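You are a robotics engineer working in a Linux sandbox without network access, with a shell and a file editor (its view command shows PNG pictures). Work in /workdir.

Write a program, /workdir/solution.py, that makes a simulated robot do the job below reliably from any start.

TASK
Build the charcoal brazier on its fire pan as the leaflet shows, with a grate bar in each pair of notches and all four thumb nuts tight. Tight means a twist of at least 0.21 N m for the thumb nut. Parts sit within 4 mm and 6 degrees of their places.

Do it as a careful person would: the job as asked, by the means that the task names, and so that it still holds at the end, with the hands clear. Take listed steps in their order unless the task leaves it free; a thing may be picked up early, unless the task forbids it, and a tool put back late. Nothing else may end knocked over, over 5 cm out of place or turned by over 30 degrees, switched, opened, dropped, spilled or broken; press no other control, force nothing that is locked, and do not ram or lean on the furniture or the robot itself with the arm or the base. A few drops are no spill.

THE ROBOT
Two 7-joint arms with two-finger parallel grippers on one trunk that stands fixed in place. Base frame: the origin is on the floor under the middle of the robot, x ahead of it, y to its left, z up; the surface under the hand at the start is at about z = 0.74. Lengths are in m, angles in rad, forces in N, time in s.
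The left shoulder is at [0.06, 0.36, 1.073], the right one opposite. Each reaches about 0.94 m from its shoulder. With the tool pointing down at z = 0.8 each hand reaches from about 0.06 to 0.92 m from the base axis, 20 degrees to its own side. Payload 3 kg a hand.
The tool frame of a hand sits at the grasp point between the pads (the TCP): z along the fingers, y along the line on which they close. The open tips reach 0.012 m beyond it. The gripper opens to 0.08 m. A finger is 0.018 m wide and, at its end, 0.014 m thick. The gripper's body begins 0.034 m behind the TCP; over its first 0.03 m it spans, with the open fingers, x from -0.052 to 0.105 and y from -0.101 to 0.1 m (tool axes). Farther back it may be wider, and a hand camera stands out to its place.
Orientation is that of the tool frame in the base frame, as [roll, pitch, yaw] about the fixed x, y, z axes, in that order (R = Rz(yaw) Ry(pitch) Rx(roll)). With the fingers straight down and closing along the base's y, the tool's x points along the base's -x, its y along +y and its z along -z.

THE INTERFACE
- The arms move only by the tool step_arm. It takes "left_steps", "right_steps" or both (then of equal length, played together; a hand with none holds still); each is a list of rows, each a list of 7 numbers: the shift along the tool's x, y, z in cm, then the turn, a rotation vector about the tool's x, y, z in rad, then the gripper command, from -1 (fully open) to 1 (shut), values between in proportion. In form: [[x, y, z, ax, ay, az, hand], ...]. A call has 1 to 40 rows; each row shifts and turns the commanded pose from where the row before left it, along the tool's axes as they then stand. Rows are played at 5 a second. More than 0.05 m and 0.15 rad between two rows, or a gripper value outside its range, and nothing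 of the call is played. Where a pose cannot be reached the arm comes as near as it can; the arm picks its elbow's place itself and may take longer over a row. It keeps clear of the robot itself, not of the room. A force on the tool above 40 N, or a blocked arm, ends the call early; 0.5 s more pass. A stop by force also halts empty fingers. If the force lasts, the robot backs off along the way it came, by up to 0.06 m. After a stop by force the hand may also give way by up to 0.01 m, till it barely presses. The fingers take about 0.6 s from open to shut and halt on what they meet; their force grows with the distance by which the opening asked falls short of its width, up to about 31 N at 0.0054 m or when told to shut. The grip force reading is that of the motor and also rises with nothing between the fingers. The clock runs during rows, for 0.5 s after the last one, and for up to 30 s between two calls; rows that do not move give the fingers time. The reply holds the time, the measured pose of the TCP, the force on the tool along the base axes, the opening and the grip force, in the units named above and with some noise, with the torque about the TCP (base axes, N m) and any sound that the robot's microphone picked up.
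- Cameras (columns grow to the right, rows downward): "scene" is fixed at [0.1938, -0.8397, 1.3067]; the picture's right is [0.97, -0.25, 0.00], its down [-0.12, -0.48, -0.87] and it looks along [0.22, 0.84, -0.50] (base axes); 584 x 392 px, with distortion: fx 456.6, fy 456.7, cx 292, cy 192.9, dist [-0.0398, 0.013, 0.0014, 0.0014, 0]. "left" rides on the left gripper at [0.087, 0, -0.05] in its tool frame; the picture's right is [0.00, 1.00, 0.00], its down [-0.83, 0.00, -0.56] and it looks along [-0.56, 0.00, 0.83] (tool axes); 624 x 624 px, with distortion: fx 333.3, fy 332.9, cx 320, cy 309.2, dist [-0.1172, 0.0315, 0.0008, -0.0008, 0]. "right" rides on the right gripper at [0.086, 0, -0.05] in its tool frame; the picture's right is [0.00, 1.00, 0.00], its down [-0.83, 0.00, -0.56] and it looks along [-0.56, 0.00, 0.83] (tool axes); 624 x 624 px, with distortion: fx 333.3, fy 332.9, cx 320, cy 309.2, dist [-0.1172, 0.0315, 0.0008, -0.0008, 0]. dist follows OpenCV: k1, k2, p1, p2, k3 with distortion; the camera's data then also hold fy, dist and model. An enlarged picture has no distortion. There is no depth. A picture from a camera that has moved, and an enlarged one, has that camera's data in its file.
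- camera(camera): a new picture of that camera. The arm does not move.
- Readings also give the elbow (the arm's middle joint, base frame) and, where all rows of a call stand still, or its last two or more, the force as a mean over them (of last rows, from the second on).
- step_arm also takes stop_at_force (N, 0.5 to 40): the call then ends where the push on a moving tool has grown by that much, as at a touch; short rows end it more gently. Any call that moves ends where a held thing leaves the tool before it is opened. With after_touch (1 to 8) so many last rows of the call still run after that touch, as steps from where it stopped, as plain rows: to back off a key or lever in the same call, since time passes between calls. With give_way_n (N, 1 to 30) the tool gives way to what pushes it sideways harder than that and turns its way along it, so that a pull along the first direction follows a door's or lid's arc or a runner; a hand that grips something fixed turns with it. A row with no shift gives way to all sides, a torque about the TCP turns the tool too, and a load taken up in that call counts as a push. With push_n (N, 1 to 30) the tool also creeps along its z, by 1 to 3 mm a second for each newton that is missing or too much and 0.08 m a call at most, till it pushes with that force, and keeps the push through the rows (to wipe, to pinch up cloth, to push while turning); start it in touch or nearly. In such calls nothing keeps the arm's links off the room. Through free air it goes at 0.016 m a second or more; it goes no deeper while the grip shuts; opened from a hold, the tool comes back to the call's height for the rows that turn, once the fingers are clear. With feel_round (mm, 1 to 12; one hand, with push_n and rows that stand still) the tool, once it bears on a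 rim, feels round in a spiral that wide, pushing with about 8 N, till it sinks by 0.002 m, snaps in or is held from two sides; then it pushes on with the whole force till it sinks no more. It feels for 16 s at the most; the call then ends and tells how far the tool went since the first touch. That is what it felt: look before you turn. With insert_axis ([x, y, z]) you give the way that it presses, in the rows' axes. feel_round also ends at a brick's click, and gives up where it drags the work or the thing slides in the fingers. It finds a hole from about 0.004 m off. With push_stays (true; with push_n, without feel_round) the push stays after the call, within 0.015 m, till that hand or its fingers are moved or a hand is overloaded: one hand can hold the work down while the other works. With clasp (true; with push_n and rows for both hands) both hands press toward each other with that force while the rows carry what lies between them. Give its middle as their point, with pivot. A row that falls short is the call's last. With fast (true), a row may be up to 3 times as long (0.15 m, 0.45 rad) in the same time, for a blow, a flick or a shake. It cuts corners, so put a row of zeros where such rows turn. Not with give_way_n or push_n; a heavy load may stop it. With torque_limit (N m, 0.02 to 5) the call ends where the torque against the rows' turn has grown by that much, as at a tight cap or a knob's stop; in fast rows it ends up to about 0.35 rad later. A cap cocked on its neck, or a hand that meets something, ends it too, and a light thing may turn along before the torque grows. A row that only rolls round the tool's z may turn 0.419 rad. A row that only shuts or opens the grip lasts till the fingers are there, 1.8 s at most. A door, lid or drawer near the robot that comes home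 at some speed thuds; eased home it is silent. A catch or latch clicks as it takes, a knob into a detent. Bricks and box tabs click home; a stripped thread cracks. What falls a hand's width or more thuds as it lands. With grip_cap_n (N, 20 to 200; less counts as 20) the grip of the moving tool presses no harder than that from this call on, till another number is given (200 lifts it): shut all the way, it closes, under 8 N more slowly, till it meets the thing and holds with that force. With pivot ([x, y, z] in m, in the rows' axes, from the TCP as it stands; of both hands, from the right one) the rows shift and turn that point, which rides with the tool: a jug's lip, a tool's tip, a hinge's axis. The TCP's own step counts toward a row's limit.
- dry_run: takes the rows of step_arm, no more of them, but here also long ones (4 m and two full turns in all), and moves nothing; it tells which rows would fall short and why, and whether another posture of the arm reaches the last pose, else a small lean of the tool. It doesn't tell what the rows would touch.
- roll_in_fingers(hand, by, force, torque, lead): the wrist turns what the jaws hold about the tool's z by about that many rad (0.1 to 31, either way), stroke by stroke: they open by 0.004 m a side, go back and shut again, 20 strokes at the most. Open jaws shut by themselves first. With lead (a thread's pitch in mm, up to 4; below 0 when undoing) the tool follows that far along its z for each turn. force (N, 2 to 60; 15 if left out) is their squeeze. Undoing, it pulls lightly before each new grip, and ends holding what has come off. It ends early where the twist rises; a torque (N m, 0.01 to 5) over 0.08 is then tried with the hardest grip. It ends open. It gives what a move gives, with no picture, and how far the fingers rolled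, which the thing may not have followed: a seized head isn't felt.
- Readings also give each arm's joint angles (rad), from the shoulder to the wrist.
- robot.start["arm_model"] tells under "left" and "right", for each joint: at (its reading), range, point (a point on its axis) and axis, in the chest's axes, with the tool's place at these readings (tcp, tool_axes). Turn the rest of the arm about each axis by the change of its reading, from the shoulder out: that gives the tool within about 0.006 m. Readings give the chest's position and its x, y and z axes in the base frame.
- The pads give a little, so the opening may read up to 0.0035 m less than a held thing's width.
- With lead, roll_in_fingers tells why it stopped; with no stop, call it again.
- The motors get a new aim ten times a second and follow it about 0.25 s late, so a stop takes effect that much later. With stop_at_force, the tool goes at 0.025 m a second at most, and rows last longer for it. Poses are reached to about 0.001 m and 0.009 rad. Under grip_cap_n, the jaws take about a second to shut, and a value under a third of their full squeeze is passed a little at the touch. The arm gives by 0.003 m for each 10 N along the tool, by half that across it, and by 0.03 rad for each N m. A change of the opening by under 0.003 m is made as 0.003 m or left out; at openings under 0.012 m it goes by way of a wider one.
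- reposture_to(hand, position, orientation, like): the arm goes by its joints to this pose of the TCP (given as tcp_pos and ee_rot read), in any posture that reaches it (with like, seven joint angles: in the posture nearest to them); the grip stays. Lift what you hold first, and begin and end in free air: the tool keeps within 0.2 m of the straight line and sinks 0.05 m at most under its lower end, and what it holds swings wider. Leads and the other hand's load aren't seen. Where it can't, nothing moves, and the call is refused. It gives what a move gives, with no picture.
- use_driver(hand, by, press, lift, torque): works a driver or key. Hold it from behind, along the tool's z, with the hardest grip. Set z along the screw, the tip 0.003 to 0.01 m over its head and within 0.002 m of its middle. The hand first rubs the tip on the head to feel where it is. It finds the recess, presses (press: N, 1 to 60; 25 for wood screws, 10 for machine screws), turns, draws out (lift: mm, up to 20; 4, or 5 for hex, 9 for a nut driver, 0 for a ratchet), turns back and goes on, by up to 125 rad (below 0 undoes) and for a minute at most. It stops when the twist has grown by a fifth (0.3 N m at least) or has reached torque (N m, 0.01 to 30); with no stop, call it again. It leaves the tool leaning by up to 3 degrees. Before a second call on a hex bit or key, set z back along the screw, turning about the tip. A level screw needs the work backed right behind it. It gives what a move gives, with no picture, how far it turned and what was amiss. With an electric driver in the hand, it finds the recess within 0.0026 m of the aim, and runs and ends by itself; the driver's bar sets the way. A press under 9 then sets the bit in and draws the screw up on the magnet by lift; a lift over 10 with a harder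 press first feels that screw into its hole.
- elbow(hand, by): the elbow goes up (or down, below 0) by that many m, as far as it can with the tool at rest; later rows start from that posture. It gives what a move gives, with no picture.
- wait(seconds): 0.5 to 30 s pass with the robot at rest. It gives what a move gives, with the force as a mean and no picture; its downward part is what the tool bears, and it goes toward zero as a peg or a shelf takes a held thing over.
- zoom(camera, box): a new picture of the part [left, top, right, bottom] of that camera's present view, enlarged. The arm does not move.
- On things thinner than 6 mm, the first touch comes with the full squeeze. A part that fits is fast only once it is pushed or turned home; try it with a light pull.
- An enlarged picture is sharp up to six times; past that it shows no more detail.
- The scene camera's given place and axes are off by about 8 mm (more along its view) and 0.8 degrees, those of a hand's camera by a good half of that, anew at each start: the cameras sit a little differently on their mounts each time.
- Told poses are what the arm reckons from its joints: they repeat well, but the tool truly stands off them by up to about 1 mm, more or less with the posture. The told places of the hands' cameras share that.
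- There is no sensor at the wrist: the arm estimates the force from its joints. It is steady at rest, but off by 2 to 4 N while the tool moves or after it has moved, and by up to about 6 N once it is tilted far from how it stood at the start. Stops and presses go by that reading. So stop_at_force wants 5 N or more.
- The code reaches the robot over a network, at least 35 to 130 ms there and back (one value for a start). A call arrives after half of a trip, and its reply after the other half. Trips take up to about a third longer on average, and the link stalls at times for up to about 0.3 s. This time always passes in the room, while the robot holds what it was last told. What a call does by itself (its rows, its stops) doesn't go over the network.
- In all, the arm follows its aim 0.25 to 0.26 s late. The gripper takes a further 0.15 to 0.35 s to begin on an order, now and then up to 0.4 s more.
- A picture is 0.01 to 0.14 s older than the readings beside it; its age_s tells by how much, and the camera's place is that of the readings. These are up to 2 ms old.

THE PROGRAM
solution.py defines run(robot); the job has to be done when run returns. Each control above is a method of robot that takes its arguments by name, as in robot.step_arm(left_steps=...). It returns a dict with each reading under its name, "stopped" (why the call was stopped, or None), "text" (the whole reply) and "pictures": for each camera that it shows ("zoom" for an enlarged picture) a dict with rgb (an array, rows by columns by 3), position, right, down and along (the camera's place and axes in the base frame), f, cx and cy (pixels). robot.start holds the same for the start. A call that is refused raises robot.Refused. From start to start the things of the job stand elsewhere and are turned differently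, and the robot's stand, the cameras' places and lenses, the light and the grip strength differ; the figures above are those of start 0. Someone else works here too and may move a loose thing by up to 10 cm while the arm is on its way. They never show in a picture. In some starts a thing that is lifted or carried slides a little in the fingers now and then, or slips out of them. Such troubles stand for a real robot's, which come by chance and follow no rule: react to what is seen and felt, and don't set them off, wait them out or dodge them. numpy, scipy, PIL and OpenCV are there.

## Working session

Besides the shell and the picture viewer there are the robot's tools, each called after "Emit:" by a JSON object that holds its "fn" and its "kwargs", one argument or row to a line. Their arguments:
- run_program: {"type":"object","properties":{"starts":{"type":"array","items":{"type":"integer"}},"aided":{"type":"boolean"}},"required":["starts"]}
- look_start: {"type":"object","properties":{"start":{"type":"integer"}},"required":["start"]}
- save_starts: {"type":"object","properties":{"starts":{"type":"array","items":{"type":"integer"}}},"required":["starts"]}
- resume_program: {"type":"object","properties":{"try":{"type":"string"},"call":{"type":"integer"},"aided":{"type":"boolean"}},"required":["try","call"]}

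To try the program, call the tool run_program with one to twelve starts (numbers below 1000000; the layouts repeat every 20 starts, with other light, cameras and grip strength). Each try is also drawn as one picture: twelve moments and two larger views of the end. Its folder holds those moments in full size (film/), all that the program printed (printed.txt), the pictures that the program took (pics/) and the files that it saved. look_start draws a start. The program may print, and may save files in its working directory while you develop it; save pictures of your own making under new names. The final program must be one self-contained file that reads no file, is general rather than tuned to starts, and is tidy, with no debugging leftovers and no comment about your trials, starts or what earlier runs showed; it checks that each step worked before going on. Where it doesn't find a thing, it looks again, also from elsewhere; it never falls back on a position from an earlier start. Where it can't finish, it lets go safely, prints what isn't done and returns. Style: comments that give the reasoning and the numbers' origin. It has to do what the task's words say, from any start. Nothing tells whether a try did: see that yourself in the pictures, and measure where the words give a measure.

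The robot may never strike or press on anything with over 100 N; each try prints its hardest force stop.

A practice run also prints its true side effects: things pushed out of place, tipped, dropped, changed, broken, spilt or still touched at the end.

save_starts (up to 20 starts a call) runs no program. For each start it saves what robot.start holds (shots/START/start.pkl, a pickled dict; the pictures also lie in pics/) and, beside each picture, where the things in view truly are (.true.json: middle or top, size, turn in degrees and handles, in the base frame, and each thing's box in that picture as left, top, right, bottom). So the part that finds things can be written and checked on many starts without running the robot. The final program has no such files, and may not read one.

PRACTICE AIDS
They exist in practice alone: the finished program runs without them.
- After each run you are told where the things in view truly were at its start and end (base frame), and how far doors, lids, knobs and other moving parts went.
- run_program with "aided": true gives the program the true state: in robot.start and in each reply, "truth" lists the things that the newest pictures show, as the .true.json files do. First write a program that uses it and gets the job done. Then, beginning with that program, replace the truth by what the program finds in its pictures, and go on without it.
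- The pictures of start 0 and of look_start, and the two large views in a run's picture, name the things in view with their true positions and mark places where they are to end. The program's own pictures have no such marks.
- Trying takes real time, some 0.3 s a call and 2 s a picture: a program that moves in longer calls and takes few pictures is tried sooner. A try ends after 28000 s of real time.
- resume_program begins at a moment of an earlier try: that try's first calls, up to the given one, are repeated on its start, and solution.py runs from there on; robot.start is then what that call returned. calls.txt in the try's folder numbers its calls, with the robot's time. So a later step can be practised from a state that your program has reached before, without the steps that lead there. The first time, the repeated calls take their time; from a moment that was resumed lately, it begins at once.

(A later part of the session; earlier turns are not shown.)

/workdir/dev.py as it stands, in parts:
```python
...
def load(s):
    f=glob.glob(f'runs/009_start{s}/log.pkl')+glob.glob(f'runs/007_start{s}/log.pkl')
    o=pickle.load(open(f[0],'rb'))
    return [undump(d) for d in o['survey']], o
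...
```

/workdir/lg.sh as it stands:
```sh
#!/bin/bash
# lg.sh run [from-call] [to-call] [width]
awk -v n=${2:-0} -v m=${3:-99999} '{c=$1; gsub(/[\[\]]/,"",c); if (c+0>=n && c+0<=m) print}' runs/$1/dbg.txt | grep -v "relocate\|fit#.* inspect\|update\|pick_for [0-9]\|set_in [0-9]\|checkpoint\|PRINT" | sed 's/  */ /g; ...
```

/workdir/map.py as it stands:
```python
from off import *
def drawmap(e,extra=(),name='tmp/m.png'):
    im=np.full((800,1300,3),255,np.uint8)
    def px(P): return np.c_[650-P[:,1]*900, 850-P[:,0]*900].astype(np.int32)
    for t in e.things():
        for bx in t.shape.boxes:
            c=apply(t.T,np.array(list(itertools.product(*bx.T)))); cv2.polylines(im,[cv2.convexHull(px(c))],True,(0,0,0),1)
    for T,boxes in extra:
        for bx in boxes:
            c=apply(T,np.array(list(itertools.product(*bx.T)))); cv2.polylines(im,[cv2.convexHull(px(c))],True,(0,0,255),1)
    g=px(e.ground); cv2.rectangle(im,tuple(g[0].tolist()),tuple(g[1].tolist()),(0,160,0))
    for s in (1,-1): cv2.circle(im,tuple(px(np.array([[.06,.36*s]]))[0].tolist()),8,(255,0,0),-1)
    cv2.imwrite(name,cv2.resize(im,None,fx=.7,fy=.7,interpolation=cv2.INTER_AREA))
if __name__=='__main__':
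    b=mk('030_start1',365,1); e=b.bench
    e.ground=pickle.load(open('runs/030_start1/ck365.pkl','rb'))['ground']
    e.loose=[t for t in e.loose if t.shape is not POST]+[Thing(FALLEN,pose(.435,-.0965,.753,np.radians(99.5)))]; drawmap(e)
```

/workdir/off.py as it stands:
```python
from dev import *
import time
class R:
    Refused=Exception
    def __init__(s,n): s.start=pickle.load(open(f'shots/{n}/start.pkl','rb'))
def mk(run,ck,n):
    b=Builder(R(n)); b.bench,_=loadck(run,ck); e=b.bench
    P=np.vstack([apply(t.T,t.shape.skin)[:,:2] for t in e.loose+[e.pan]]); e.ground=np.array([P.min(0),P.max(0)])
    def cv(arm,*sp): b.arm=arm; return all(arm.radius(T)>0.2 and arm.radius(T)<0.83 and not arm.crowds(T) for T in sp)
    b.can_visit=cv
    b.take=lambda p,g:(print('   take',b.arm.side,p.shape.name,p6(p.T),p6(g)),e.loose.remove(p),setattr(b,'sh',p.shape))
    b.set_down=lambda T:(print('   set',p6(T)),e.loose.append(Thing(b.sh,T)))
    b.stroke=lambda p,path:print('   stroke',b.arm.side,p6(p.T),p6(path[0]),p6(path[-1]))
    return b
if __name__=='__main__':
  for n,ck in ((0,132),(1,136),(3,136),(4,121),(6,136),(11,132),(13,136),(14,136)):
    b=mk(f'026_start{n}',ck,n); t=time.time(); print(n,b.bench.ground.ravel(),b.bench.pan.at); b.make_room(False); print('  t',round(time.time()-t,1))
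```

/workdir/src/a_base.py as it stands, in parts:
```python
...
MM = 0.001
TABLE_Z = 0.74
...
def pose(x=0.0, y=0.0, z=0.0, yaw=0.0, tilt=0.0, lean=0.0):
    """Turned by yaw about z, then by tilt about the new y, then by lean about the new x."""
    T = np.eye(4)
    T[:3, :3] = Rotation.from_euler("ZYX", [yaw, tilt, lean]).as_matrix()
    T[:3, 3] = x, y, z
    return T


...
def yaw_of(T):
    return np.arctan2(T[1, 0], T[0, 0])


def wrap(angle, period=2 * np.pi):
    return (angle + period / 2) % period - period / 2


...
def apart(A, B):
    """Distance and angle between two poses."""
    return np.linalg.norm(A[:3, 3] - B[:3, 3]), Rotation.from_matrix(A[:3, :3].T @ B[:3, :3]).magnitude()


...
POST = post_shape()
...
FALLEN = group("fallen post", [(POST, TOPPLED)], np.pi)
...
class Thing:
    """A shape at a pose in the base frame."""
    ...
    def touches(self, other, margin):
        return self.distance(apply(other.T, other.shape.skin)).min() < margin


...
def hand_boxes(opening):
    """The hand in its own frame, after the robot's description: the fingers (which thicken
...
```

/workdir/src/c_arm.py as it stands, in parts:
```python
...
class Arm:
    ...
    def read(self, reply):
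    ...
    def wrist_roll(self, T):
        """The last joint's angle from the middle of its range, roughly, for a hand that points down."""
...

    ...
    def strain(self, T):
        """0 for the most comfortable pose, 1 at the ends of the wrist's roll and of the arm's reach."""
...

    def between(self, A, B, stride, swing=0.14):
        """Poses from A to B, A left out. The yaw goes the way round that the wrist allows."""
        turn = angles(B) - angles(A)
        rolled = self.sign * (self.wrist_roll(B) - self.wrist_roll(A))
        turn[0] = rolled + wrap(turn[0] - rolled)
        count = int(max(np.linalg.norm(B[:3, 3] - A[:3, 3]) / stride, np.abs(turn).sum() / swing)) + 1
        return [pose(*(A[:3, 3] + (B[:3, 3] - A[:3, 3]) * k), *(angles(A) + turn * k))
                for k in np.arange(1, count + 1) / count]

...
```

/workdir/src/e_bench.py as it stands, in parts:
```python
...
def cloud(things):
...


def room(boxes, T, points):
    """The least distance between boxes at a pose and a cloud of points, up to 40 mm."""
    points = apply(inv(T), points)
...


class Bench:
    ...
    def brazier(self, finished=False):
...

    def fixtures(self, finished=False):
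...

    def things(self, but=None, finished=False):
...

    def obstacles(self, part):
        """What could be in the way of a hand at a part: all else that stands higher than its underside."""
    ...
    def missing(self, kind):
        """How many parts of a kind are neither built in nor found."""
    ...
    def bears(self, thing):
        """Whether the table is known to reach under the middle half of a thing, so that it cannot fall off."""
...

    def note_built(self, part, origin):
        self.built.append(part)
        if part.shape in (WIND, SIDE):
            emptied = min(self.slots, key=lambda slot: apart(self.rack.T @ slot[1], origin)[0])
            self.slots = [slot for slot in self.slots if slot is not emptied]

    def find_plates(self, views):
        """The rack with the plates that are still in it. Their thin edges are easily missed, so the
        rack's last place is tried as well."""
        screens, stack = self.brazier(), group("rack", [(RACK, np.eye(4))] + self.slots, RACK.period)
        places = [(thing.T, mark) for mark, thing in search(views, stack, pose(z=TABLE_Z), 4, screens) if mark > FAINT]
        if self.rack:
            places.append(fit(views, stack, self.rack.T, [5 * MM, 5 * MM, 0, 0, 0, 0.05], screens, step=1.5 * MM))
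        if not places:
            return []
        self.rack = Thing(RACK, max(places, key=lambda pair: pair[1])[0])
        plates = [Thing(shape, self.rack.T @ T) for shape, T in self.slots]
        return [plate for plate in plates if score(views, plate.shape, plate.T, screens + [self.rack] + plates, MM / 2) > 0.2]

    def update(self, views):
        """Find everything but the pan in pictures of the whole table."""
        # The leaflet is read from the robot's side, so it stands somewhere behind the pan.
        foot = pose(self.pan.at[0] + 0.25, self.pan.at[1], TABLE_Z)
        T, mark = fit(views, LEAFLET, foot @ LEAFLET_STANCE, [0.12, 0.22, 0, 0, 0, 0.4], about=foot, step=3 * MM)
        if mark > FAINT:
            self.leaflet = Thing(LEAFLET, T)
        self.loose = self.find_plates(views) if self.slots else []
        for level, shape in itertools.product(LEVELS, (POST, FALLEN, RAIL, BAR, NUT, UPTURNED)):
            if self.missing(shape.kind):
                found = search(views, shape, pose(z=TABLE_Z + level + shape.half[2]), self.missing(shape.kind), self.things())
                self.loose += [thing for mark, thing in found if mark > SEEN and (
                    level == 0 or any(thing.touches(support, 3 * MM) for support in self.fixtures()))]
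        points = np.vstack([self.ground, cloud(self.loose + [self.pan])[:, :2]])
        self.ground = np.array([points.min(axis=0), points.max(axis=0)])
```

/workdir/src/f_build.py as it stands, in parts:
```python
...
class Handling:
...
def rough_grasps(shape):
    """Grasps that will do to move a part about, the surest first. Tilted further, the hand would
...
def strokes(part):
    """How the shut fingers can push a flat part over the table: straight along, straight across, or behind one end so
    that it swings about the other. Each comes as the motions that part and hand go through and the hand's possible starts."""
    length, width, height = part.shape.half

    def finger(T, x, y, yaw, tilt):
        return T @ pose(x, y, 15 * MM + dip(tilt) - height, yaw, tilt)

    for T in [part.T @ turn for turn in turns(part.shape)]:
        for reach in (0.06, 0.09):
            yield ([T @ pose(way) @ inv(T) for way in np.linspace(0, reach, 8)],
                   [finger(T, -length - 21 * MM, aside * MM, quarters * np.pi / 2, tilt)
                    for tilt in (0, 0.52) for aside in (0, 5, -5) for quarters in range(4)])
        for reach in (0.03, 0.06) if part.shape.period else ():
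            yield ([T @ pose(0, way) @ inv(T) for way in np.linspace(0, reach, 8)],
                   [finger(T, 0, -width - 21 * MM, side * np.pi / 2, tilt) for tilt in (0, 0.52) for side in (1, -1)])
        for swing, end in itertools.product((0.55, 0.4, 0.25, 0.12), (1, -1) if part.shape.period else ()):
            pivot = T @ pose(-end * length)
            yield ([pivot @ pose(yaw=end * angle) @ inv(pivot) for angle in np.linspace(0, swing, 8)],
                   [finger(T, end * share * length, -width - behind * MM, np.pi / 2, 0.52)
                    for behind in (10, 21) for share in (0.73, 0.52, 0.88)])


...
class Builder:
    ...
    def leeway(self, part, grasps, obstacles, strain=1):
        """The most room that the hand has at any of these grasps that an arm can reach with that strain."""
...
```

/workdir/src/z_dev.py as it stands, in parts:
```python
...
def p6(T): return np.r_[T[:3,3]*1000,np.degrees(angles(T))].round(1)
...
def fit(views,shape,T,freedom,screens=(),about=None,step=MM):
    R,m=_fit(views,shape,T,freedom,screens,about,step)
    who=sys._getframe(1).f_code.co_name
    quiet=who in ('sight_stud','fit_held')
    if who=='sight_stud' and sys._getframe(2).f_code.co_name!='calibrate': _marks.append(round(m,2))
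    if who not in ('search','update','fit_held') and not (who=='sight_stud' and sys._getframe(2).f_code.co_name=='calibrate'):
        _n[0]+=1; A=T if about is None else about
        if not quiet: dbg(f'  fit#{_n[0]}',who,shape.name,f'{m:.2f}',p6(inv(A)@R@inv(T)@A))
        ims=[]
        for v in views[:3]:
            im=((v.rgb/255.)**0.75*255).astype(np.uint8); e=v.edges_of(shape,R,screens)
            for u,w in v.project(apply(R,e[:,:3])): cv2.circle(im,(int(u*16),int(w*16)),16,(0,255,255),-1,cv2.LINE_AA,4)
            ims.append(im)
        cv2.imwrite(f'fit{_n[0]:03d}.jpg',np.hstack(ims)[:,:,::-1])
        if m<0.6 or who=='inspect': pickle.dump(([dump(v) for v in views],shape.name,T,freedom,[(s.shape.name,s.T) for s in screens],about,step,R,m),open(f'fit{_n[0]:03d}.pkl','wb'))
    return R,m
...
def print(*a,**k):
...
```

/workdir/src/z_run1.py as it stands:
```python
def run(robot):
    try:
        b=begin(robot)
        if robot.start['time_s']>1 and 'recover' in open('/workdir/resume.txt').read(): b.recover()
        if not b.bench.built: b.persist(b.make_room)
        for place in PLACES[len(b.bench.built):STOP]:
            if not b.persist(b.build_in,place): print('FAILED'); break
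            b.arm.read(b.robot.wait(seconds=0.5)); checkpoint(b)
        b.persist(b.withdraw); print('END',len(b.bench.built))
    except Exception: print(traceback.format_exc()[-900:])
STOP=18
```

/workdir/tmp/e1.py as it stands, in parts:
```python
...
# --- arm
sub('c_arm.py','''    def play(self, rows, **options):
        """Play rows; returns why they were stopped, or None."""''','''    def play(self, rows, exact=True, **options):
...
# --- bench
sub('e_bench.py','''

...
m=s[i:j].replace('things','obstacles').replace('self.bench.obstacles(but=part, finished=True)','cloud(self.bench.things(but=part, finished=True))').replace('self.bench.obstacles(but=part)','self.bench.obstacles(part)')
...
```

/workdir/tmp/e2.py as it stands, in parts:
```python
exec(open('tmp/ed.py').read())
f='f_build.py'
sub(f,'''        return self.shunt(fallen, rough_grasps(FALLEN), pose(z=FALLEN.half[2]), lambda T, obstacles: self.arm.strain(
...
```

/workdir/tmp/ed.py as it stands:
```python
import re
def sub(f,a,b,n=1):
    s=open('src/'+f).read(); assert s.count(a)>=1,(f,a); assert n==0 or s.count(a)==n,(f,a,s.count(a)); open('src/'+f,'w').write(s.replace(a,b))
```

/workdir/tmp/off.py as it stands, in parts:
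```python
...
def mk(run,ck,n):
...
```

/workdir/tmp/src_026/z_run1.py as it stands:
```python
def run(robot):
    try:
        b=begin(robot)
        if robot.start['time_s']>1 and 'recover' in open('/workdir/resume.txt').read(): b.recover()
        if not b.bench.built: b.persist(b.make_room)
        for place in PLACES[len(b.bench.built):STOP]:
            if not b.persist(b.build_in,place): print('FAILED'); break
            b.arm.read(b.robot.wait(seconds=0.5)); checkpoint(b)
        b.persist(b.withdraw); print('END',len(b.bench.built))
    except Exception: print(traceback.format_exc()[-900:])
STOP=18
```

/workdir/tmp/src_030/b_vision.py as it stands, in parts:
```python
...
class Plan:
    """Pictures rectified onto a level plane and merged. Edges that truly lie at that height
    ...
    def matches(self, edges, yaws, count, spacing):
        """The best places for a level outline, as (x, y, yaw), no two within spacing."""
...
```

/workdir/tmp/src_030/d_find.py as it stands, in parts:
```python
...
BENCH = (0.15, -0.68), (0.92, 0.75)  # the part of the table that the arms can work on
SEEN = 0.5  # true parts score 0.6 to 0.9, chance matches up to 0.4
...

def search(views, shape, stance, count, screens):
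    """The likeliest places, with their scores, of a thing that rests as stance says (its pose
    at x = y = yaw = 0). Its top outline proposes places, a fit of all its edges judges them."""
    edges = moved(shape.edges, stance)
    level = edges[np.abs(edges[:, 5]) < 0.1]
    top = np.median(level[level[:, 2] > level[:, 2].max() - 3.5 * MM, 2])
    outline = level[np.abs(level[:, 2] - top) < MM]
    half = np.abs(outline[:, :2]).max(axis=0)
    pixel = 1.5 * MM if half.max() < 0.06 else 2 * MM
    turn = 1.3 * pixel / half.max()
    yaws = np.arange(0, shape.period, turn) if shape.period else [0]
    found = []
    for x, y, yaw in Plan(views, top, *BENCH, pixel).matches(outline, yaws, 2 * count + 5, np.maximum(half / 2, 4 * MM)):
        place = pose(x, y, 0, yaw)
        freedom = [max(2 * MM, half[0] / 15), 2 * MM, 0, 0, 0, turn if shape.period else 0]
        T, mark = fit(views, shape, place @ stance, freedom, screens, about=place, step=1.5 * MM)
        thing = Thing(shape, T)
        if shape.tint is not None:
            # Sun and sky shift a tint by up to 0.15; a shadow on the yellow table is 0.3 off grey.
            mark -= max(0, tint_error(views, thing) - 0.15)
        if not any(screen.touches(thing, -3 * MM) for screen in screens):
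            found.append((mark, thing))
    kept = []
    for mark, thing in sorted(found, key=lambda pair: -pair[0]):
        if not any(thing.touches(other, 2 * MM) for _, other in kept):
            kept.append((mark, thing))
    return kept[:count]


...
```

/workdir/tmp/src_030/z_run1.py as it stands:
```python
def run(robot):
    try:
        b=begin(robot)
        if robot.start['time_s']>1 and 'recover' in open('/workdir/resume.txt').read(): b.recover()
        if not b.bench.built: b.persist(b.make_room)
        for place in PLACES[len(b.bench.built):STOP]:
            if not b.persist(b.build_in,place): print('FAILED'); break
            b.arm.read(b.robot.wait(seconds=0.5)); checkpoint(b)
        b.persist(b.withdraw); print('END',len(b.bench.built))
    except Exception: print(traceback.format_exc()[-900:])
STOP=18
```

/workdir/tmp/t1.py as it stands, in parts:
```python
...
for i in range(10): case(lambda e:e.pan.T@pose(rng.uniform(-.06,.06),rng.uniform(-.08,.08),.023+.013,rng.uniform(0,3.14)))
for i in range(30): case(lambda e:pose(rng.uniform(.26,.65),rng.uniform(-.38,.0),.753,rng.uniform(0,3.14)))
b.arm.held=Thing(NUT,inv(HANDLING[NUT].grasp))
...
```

View /workdir/tmp/a.jpg

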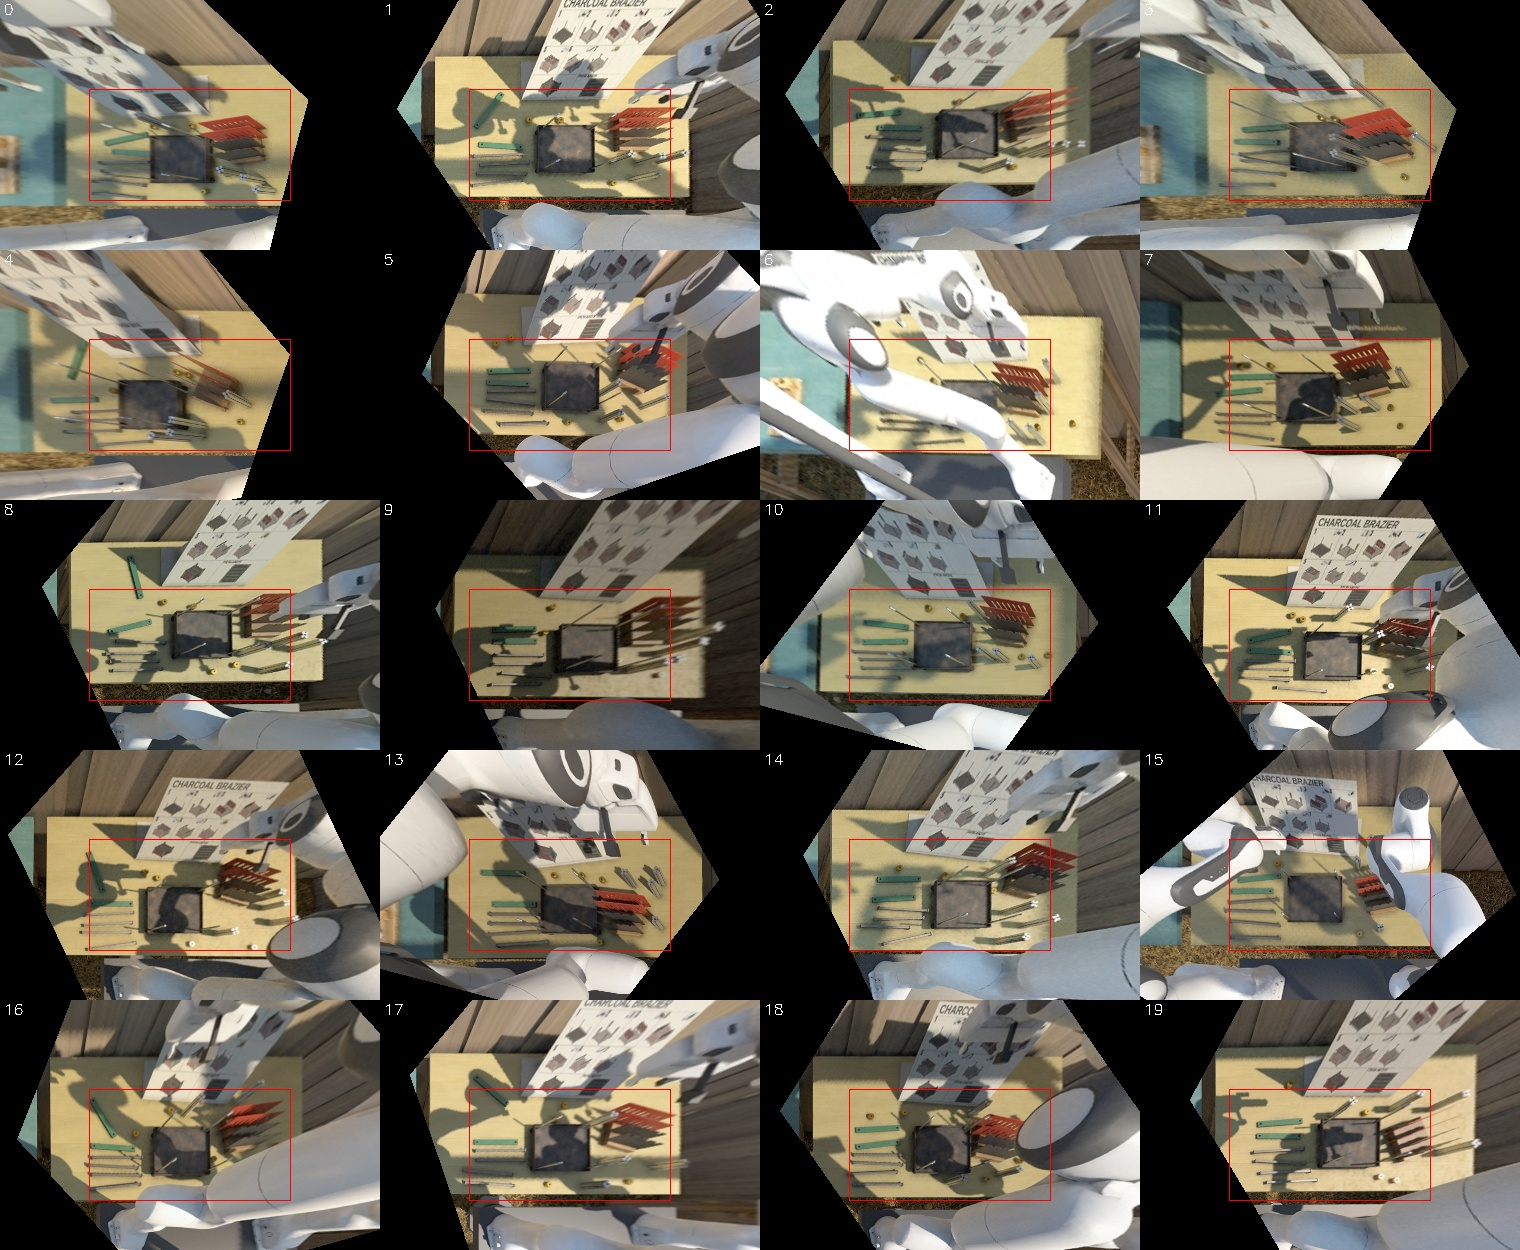

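```bash
cd /workdir && cat > tmp/t4.py <<'E'
import sys; sys.path.insert(0,'/workdir')
from map import *
for x,y,a in ((.399,-.162,57),(.353,-.046,10),(.421,-.1,127)):
    b=mk('030_start1',365,1); e=b.bench; e.ground=pickle.load(open('runs/030_start1/ck365.pkl','rb'))['ground']
    f=Thing(FALLEN,pose(x,y,.753,np.radians(a))); e.loose=[t for t in e.loose if t.shape is not POST]+[f]
    obs=e.obstacles(f); boxes=hand_boxes(.004); print(x,y,a,'leeway',round(b.leeway(f,rough_grasps(FALLEN),obs)*1000,1))
    for motions,starts in strokes(f):
        gaps=[room(f.shape.boxes,m@f.T,obs) for m in motions]; P=Thing(FALLEN,motions[-1]@f.T)
        hs=[(round(1000*min(room(boxes,m@s,obs) for m in motions)),round(1000*room(boxes,s,cloud([f]))),round(float(min(a.strain(s) for a in b.arms)),1)) for s in starts]
        lw=round(1000*b.leeway(P,rough_grasps(FALLEN),obs))
        if min(gaps)>min(.004,gaps[0]-.001) and (lw>3): print('  ',p6(P.T)[[0,1,3]].astype(int),'bears',e.bears(P),'leeway',lw,max(hs))
E
./py tmp/t4.py 2>&1 | cut -c1-150
```

```text
0.399 -0.162 57 leeway 0
   [ 373 -145   57] bears True leeway 15 (-5, 4, 0.7)
   [ 348 -129   57] bears True leeway 16 (-5, 4, 0.7)
   [ 382 -143   25] bears True leeway 31 (5, -4, 0.7)
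   [ 386 -149   34] bears True leeway 24 (5, -4, 0.7)
   [ 390 -154   42] bears True leeway 18 (5, -4, 0.7)
   [ 394 -158   50] bears True leeway 4 (5, -4, 0.7)
   [ 366 -212   57] bears True leeway 17 (-7, -2, 0.5)
   [ 350 -237   57] bears True leeway 28 (-7, -2, 0.5)
0.353 -0.046 10 leeway 0.9
   [293 -56  10] bears True leeway 30 (-10, -2, 0.2)
   [264 -61  10] bears False leeway 40 (-10, -2, 0.2)
   [358 -75  10] bears True leeway 18 (-11, 4, 0.1)
   [ 363 -105   10] bears True leeway 12 (-11, 4, 0.1)
   [363 -68  41] bears True leeway 25 (4, -4, 0.2)
   [350 -70 -21] bears True leeway 10 (-6, 4, 0.1)
   [359 -62  32] bears True leeway 20 (4, -4, 0.2)
   [352 -63 -12] bears True leeway 6 (-6, 4, 0.2)
   [356 -56  24] bears True leeway 11 (4, -4, 0.2)
   [354 -51  16] bears True leeway 4 (4, -4, 0.2)
0.421 -0.1 127 leeway 0
   [ 397 -118  127] bears True leeway 16 (-24, 7, 0.3)
   [ 373 -136  127] bears True leeway 23 (-29, 4, 0.3)
   [ 406 -119  158] bears True leeway 19 (-18, -4, 0.3)
   [ 398 -108   95] bears True leeway 14 (-31, 4, 0.4)
   [ 409 -113  149] bears True leeway 19 (-18, -4, 0.3)
   [ 404 -107  104] bears True leeway 17 (-31, 4, 0.4)
   [ 413 -107  141] bears True leeway 19 (-17, -4, 0.3)
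   [ 411 -105  112] bears True leeway 8 (-31, 4, 0.4)
   [ 416 -103  133] bears True leeway 6 (-17, -4, 0.3)
   [ 416 -103  120] bears True leeway 4 (-31, 4, 0.4)
   [445 -81 127] bears True leeway 6 (-12, 7, 0.3)
   [435 -80 158] bears True leeway 8 (-31, 4, 0.3)
   [432 -86 149] bears True leeway 11 (-31, 4, 0.3)
   [429 -92 141] bears True leeway 4 (-31, 4, 0.3)
   [430 -94 112] bears True leeway 15 (-22, 4, 0.3)
```

```bash
cd /workdir && cat > tmp/e3.py <<'E'
exec(open('tmp/ed.py').read())
f='f_build.py'
sub(f,'for reach in (0.06, 0.09):','for reach in (0.04, 0.06, 0.09):')
sub(f,'''[finger(T, end * share * length, -width - behind * MM, np.pi / 2, 0.52)
                    for behind in (10, 21) for share in (0.73, 0.52, 0.88)])''','''[finger(T, end * share * length, -width - behind * MM, np.pi / 2, tilt) for share in (0.73, 0.52, 0.88)
                    for behind, tilt in ((10, 0.52), (21, 0.52), (16, 0.3), (13, 0))])''')
sub(f,'''[finger(T, 0, -width - 21 * MM, side * np.pi / 2, tilt) for tilt in (0, 0.52) for side in (1, -1)])''','''[finger(T, 0, -width - behind * MM, side * np.pi / 2, tilt)
                    for behind in (13, 21) for tilt in (0, 0.3, 0.52) for side in (1, -1)])''')
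E
./py tmp/e3.py; sed -i 's/^for i in range(10): case(lambda e:e.pan.T.*//; s/range(30)/range(60)/; /^b.arm.held/,$d' tmp/t1.py; timeout 570 ./py tmp/t1.py 2>&1 | grep "^\[" | cut -c1-120
```

```text
[311.5 -46.5 785.   83.7   0.    0. ]
[435 -96 753  99] ok ['l', [310, -257], 'r', [670, -377]] 2
[266 -71 753 164] ok ['l', [340, -227]] 1
[624 -70 753   0] ok ['r', [310, -257], 'r', [670, -377]] 7
[ 594 -367  753  131] ok ['r', [670, -377]] 0
[ 376 -219  753    5] ok ['l', [310, -257], 'r', [670, -377]] 2
[ 642 -119  753  117] FAIL [] 4
[ 399 -162  753   57] FAIL [] 6
[292 -63 753 141] ok ['r', [310, -77]] 1
[353 -46 753  10] FAIL [] 3
[ 391 -322  753   81] ok ['r', [670, -377]] 0
[ 421 -100  753  127] FAIL [] 5
[621 -12 753   2] ok ['l', [580, 432], 'l', [670, 372]] 2
[ 271 -106  753    2] ok ['l', [340, -227]] 0
[285 -60 753  12] ok ['l', [340, -227]] 0
[ 394 -216  753  173] ok ['r', [670, -377]] 0
[ 372 -157  753   99] ok ['push', 'r', [310, -257], 'r', [670, -377]] 7
[421 -69 753 112] ok ['l', [580, 432], 'l', [670, 372]] 2
[491 -57 753  26] FAIL [] 4
[ 263 -241  753   14] ok ['r', [670, -377]] 1
[ 283 -235  753   77] ok ['l', [310, -257], 'r', [670, -377]] 1
[ 380 -277  753  155] ok ['r', [670, -377]] 0
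[603 -71 753 120] FAIL [] 4
[633 -28 753 134] ok ['l', [580, 432], 'l', [670, 372]] 2
```

```bash
cd /workdir && ./build.sh "src/z_dev.py src/z_run1.py"; for r in 030_start5 030_start10 030_start4; do echo $r $(grep checkpoint runs/$r/dbg.txt | awk '{printf "%s:%s ", $1,$3}'); done; echo "030_start5 $(grep checkpoint runs/030_start5/dbg.txt | awk '$3==16{gsub(/[][]/,"",$1); print $1}')" | tee resume.txt
```

```text
1844 solution.py
030_start5 [138]:0 [183]:1 [228]:2 [270]:3 [315]:4 [380]:5 [441]:6 [502]:7 [563]:8 [611]:9 [663]:10 [711]:11 [776]:12 [827]:13 [878]:14 [993]:15 [1041]:16 [1096]:17 [1149]:18
030_start10 [138]:0 [279]:1 [324]:2 [365]:3 [407]:4 [468]:5 [529]:6 [590]:7 [651]:8 [699]:9 [751]:10 [799]:11 [872]:12 [1193]:13 [1244]:14 [1294]:15 [1349]:16 [1404]:17 [1453]:18
030_start4 [127]:0 [172]:1 [218]:2 [308]:3 [349]:4 [528]:5 [589]:6 [650]:7 [711]:8 [763]:9 [811]:10 [859]:11
030_start5 1041
```

Emit:
{"fn": "resume_program", "kwargs": {
  "try": "runs/030_start5",
  "call": 1041,
  "aided": true
}}

```text
start 5: the program ran to its end; ended at 2521 s after 348 calls; force stops 0; side effects: none; picture: runs/031_start5/film.png
truly, at the start (base frame, m): grooved post middle [0.349, -0.117, 0.785], turned 87.0 degrees; grate bar middle [0.322, 0.281, 0.748], turned -88.0 degrees; grooved post middle [0.422, -0.331, 0.785], turned -154.0 degrees; grate bar middle [0.38, 0.36, 0.748], turned -93.0 degrees; grooved post middle [0.324, -0.339, 0.785], turned 4.0 degrees; grate bar middle [0.433, 0.35, 0.748], turned 85.0 degrees; grooved post middle [0.484, -0.108, 0.785], turned 143.0 degrees; grate bar middle [0.486, 0.346, 0.748], turned -89.0 degrees; vented wind plate middle [0.606, -0.285, 0.791], turned -114.0 degrees; notched side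 plate middle [0.523, -0.249, 0.791], turned -114.0 degrees; top rail middle [0.528, 0.364, 0.744], turned -91.0 degrees; vented wind plate middle [0.647, -0.303, 0.791], turned -114.0 degrees; notched side plate middle [0.564, -0.267, 0.791], turned -114.0 degrees; top rail middle [0.59, 0.357, 0.744], turned -87.0 degrees; thumb nut middle [0.72, 0.428, 0.747], turned -19.0 degrees; thumb nut middle [0.331, 0.057, 0.747], turned -144.0 degrees
truly, at the end (base frame, m): grooved post middle [0.593, 0.174, 0.809], turned 89.0 degrees; grate bar middle [0.558, 0.06, 0.845], turned -90.0 degrees; grooved post middle [0.592, -0.056, 0.809], turned -90.0 degrees; grate bar middle [0.477, 0.059, 0.845], turned -90.0 degrees; grooved post middle [0.402, -0.056, 0.809], turned 0.0 degrees; grate bar middle [0.517, 0.059, 0.845], turned 90.0 degrees; grooved post middle [0.403, 0.174, 0.809], turned 90.0 degrees; grate bar middle [0.438, 0.059, 0.845], turned 90.0 degrees; vented wind plate middle [0.402, 0.06, 0.807], turned -90.0 degrees; notched side plate middle [0.498, 0.174, 0.807], turned 0.0 degrees; top rail middle [0.497, 0.173, 0.858], turned 0.0 degrees; vented wind plate middle [0.592, 0.059, 0.807], turned -90.0 degrees; notched side plate middle [0.497, -0.056, 0.807], turned 180.0 degrees; top rail middle [0.498, -0.057, 0.858], turned 0.0 degrees; thumb nut middle [0.402, 0.174, 0.869], turned -35.0 degrees; thumb nut middle [0.592, 0.174, 0.869], turned 137.0 degrees
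Setback: the thumb nut lay upside down.
Setback: the thumb nut's place cannot be looked at.
Setback: the upturned nut slipped out of the fingers.
END 18
```

```bash
cd /workdir && ./lg.sh 031_start5 0 99999 180 | grep -v "roll_in\|true in hand" | head -90; grep "update" runs/031_start5/dbg.txt
```

```text
[1044] unwind right
[1051] measure_pan [499.6 61. 0.2] [0.92, 0.62, 0.67] #3
[1055] fit#4 <genexpr> thumb nut 0.59 [-0.7 -0.7 0. 0. 0. 0. ]
[1055] fit#5 <genexpr> upturned nut 0.78 [0.9 -0.7 0. 0. 0. 0. ]
[1058] fit#6 <genexpr> thumb nut 0.59 [-3.6 0.2 0. 0. 0. 0. ]
[1058] fit#7 <genexpr> upturned nut 0.74 [-0.2 0.2 0. 0. 0. 0. ]
[1062] take right upturned nut [395.2 -132.5 90. ] w 0.0272 g 20.9 F [0.4 0.8 -1.7]
[1072] unwind left
[1072] turn_over left 0.0272
[1072] detours [[[347.0, 245.0], [348.0, -123.0]]] 4
[1073] detours [[[347.0, 245.0], [348.0, -123.0]]] 4
[1078] lower 3.9 [] [-0.8 -0.1 3.9 0. 0.1 -0. ] [-0.7 0.1 -0.4]
[1080] set_down [395.2 -132.5 747. 90. 0. 0. ]
[1083] unwind left
[1090] measure_pan [498.8 60.5 -0. ] [0.76, 0.95, 0.46, 0.63] #11
[1104] unwind right
[1118] unwind left
[1126] inspect None
[1134] measure_pan [498.7 60.2 0. ] [0.6, 0.92, 0.57, 0.86] #17
[1138] fit#18 <genexpr> thumb nut 0.82 [-0.1 0.6 0. 0. 0. 0. ]
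[1138] fit#19 <genexpr> upturned nut 0.34 [1. 0.7 0. 0. 0. 0. ]
[1141] fit#20 <genexpr> thumb nut 0.79 [0.1 0. 0. 0. 0. 0. ]
[1141] fit#21 <genexpr> upturned nut 0.29 [1.3 1.1 0. 0. 0. 0. ]
[1145] take left thumb nut [748.9 354.3 -45. ] w 0.0272 g 21.2 F [1.2 -0.4 -2.8]
[1145] detours [] 0
[1149] fit#22 held 0.85 [0.4 -8.3] -> [0.3 -0.7 -7.7 -0. -0.8 0.4]
[1149] fit#23 held 0.85 [0.4 -8.3] -> [0.3 -0.7 -7.7 -0. -0.8 0.4]
[1149] detours [] 0
[1156] lower 6.1 [] [-0.1 0. 6.1 0. 0.1 -0.1] [-0.8 0.4 -0.7]
[1157] step_arm left p [0.5948 -0.0537 0.8847] F [0.1, 0.0, 1.5] w 0.0272 | went: [0.0, 0.0, -0.0002] it sank and bears again, or is held from two sides; the commanded pose is now 
[1158] lower -0.9 [] [-0.5 0.3 -0.9 -0.6 -0.4 0.3] [-1.1 0.8 4.9]
[1171] holds_fast True
[1173] dry close_views left: row 2, 3, 4, 5, 6 (row 2: joint 7 at its end; short by 0.007 m and 0.524 rad; another posture of the arm reaches the last po
[1174] dry close_views left: row 2, 3, 4, 5, 6, 7 (row 2: joint 7 at its end; short by 0.037 m and 0.314 rad; another posture of the arm reaches the last
[1175] dry close_views left: row 2, 3, 4, 5, 6 (row 2: joint 7 at its end; short by 0.008 m and 0.332 rad; another posture of the arm reaches the last po
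[1176] dry close_views left: row 2, 3, 4, 5, 6, 7 (row 2: joint 7 at its end; short by 0.037 m and 0.314 rad; another posture of the arm reaches the last
[1177] dry close_views left: row 2, 3, 4, 5, 6 (row 2: joint 7 at its end; short by 0.006 m and 0.384 rad; another posture of the arm reaches the last po
[1178] dry close_views left: row 2, 3, 4, 5, 6, 7 (row 2: joint 7 at its end; short by 0.037 m and 0.314 rad; another posture of the arm reaches the last
[1179] dry close_views left: row 2, 3, 4 (row 2: joint 7 at its end; short by 0.011 m and 0.157 rad; another posture of the arm reaches the last pose)
[1180] dry close_views left: row 2, 3, 4, 5, 6, 7, 8 (row 2: joint 7 at its end; short by 0.037 m and 0.314 rad; another posture of the arm reaches the l
[1181] dry close_views left: row 2, 3, 4, 5, 6 (row 2: joint 7 at its end; short by 0.005 m and 0.524 rad; another posture of the arm reaches the last po
[1182] dry close_views left: row 2, 3, 4, 5, 6, 7 (row 2: joint 7 at its end; short by 0.037 m and 0.314 rad; another posture of the arm reaches the last
[1183] dry close_views left: row 2, 3, 4 (row 2: joint 7 at its end; short by 0.014 m and 0.192 rad; another posture of the arm reaches the last pose)
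[1184] dry close_views left: row 2, 3, 4, 5, 6, 7, 8, 9 (row 2: joint 7 at its end; short by 0.037 m and 0.314 rad; another posture of the arm reaches th
[1185] dry close_views left: row 2, 3, 4, 5, 6 (row 2: joint 7 at its end; short by 0.009 m and 0.349 rad; another posture of the arm reaches the last po
[1186] dry close_views left: row 2, 3, 4, 5, 6, 7, 8 (row 2: joint 7 at its end; short by 0.037 m and 0.314 rad; another posture of the arm reaches the l
[1187] dry close_views left: row 2, 3, 4, 5, 6 (row 2: joint 7 at its end; short by 0.005 m and 0.419 rad; another posture of the arm reaches the last po
[1188] dry close_views left: row 2, 3, 4, 5, 6, 7 (row 2: joint 7 at its end; short by 0.037 m and 0.314 rad; another posture of the arm reaches the last
[1188] inspect TROUBLE the thumb nut's place cannot be looked at
[1191] unwind left
[1198] measure_pan [498.2 60.1 -0.3] [0.76, 0.95, 0.5, 0.67] #27
[1212] unwind right
[1226] unwind left
[1234] inspect [0.3 -0.3 0.5 0. 0. 0. ]
[1237] unwind right
[1245] measure_pan [498.6 60.7 -0.2] [0.71, 0.95, 0.52, 0.63] #33
[1250] reach_round True
[1255] holds_fast True
[1264] inspect [-0.2 -0.2 1.1 -0. 0. 0. ]
[1273] measure_pan [498.8 61. -0.2] [0.76, 0.9, 0.81, 0.73] #39
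[1277] fit#40 <genexpr> thumb nut 0.62 [0.9 -0.9 0. 0. 0. 0. ]
[1277] fit#41 <genexpr> upturned nut 0.00 [3. -0.3 0. 0. 0. 0. ]
[1280] fit#42 <genexpr> thumb nut 0.58 [-3. -0.2 0. 0. 0. 0. ]
[1280] fit#43 <genexpr> upturned nut 0.78 [-0. 1.1 0. 0. 0. 0. ]
[1284] step_arm right p [0.4031 0.1741 0.9022] F [-0.5, -0.2, -1.0] w 0.0 | the held thing left the tool; the commanded pose is now the measured one
[1284] take TROUBLE the upturned nut slipped out of the fingers
[1288] unwind right
[1295] measure_pan [498. 60.1 0.2] [0.74, 0.96, 0.61, 0.64] #47
[1309] unwind left
[1323] unwind right
[1331] inspect None
[1339] measure_pan [497.6 60. 0.2] [0.76, 0.91, 0.8, 0.72] #53
[1343] fit#54 <genexpr> thumb nut 0.75 [-0.1 -1. 0. 0. 0. 0. ]
[1343] fit#55 <genexpr> upturned nut 0.36 [1.3 -0.9 0. 0. 0. 0. ]
[1346] fit#56 <genexpr> thumb nut 0.83 [0.3 0.1 0. 0. 0. 0. ]
[1346] fit#57 <genexpr> upturned nut 0.27 [3.5 -0.6 0. 0. 0. 0. ]
[1350] take right thumb nut [395.3 -131. 90. ] w 0.0272 g 20.6 F [0.4 0.2 -2. ]
[1350] detours [] 0
[1354] fit#58 held 0.84 [0.1 -9.2] -> [-1.4 0.2 -8.4 0. -0.3 -0.5]
[1354] fit#59 held 0.84 [0.1 -9.2] -> [-1.3 0.2 -8.4 0. -0.3 -0.5]
[1354] detours [] 0
[1361] lower 6.1 [] [-0.4 -0.3 6.1 -0. -0. 0.1] [0. -0.3 -2.2]
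[1362] step_arm right p [0.4026 -0.0538 0.8838] F [0.6, 1.1, -2.7] w 0.0272 | went: [0.0, 0.0007, -0.0005] it sank and bears again, or is held from two sides; the commanded pose is
[1363] lower -1.2 [] [0. 0.2 -1.2 -0.3 0.1 -0.1] [-0.6 -0.4 0.9]
[1375] holds_fast True
[1384] inspect [-0.8 0.1 0.9 -0. 0. 0. ]
[1387] unwind right
[1388] unwind left
[1389] unwind right
[1116] update [('thumb n', 395, -131), ('thumb n', 748, 354)] 3s
[1224] update [('thumb n', 395, -131), ('thumb n', 404, 175)] 11s
[1321] update [('thumb n', 394, -131)] 3s
```

```bash
cd /workdir && cat > tmp/e4.py <<'E'
exec(open('tmp/ed.py').read())
sub('c_arm.py','''        rolled = self.sign * (self.wrist_roll(B) - self.wrist_roll(A))
        turn[0] = rolled + wrap(turn[0] - rolled)
''','''        ends = np.array([self.wrist_roll(A), self.wrist_roll(B)])
        # Near the ends of its range only the joint itself tells at which of them the wrist now stands.
        now = self.joints[6] - np.mean(self.model["range"][6])
        unturned = np.abs(wrap(np.array([yaw_of(A), yaw_of(B)]) - yaw_of(self.told))) < 0.05
        rolled = self.sign * np.diff(np.where(unturned, now + wrap(ends - now), ends))[0]
        turn[0] = rolled + wrap(turn[0] - rolled)
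''')
sub('e_bench.py','''                found = search(views, shape, pose(z=TABLE_Z + level + shape.half[2]), self.missing(shape.kind), self.things())
                self.loose += [thing for mark, thing in found if mark > SEEN and (
                    level == 0 or any(thing.touches(support, 3 * MM) for support in self.fixtures()))]
''','''                found = search(views, shape, pose(z=TABLE_Z + level + shape.half[2]), self.things())
                found = [thing for mark, thing in found if mark > SEEN and (level == 0 or self.could_lie(thing))]
                self.loose += found[:self.missing(shape.kind)]
''')
sub('e_bench.py','''    def note_built(''','''    def could_lie(self, thing):
        """Whether a thing that seems to lie above the table rests on something and is not a built part over again."""
        twins = [part for part in self.brazier() if part.shape is thing.shape.kind]
        return (any(thing.touches(support, 3 * MM) for support in self.fixtures())
                and all(apart(part.T, thing.T)[0] > 0.02 for part in twins))

    def note_built(''')
sub('e_bench.py','search(views, stack, pose(z=TABLE_Z), 4, screens)','search(views, stack, pose(z=TABLE_Z), screens)')
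sub('d_find.py','def search(views, shape, stance, count, screens):','def search(views, shape, stance, screens):')
sub('d_find.py','''    for x, y, yaw in Plan(views, top, *BENCH, pixel).matches(outline, yaws, 2 * count + 5, np.maximum(half / 2, 4 * MM)):''','''    # There are four of a kind at the most; three times as many proposals allow for chance matches.
    for x, y, yaw in Plan(views, top, *BENCH, pixel).matches(outline, yaws, 13, np.maximum(half / 2, 4 * MM)):''')
sub('d_find.py','    return kept[:count]','    return kept')
sub('z_dev.py',"    quiet=who in","    if who=='<genexpr>': who='relocate'\n    quiet=who in")
E
./py tmp/e4.py; ./build.sh "src/z_dev.py src/z_run1.py"; grep -n "search(" src/*.py | cut -c1-140; grep -n "range" src/c_arm.py; ./py -c "
import pickle; print(pickle.load(open('shots/0/start.pkl','rb'))['arm_model']['left']['range'][6],pickle.load(open('shots/0/start.pkl','rb'))['arm_model']['right']['range'][6])"
```

```text
1856 solution.py
src/d_find.py:20:def search(views, shape, stance, screens):
src/e_bench.py:68:        places = [(thing.T, mark) for mark, thing in search(views, stack, pose(z=TABLE_Z), screens) if mark > FAINT]
src/e_bench.py:87:                found = search(views, shape, pose(z=TABLE_Z + level + shape.half[2]), self.things())
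58:        """The last joint's angle from the middle of its range, roughly, for a hand that points down."""
60:        return wrap(self.sign * (yaw_of(T) - bearing) - np.mean(self.model["range"][6]))
79:        # Near the ends of its range only the joint itself tells at which of them the wrist now stands.
80:        now = self.joints[6] - np.mean(self.model["range"][6])
86:                for k in np.arange(1, count + 1) / count]
101:        for first in range(0, len(rows), 40):
157:        """Go home, with the elbow on top and the rolling joints near the middle of their ranges."""
[-3.64774, 2.07694] [-3.64774, 2.07694]
```

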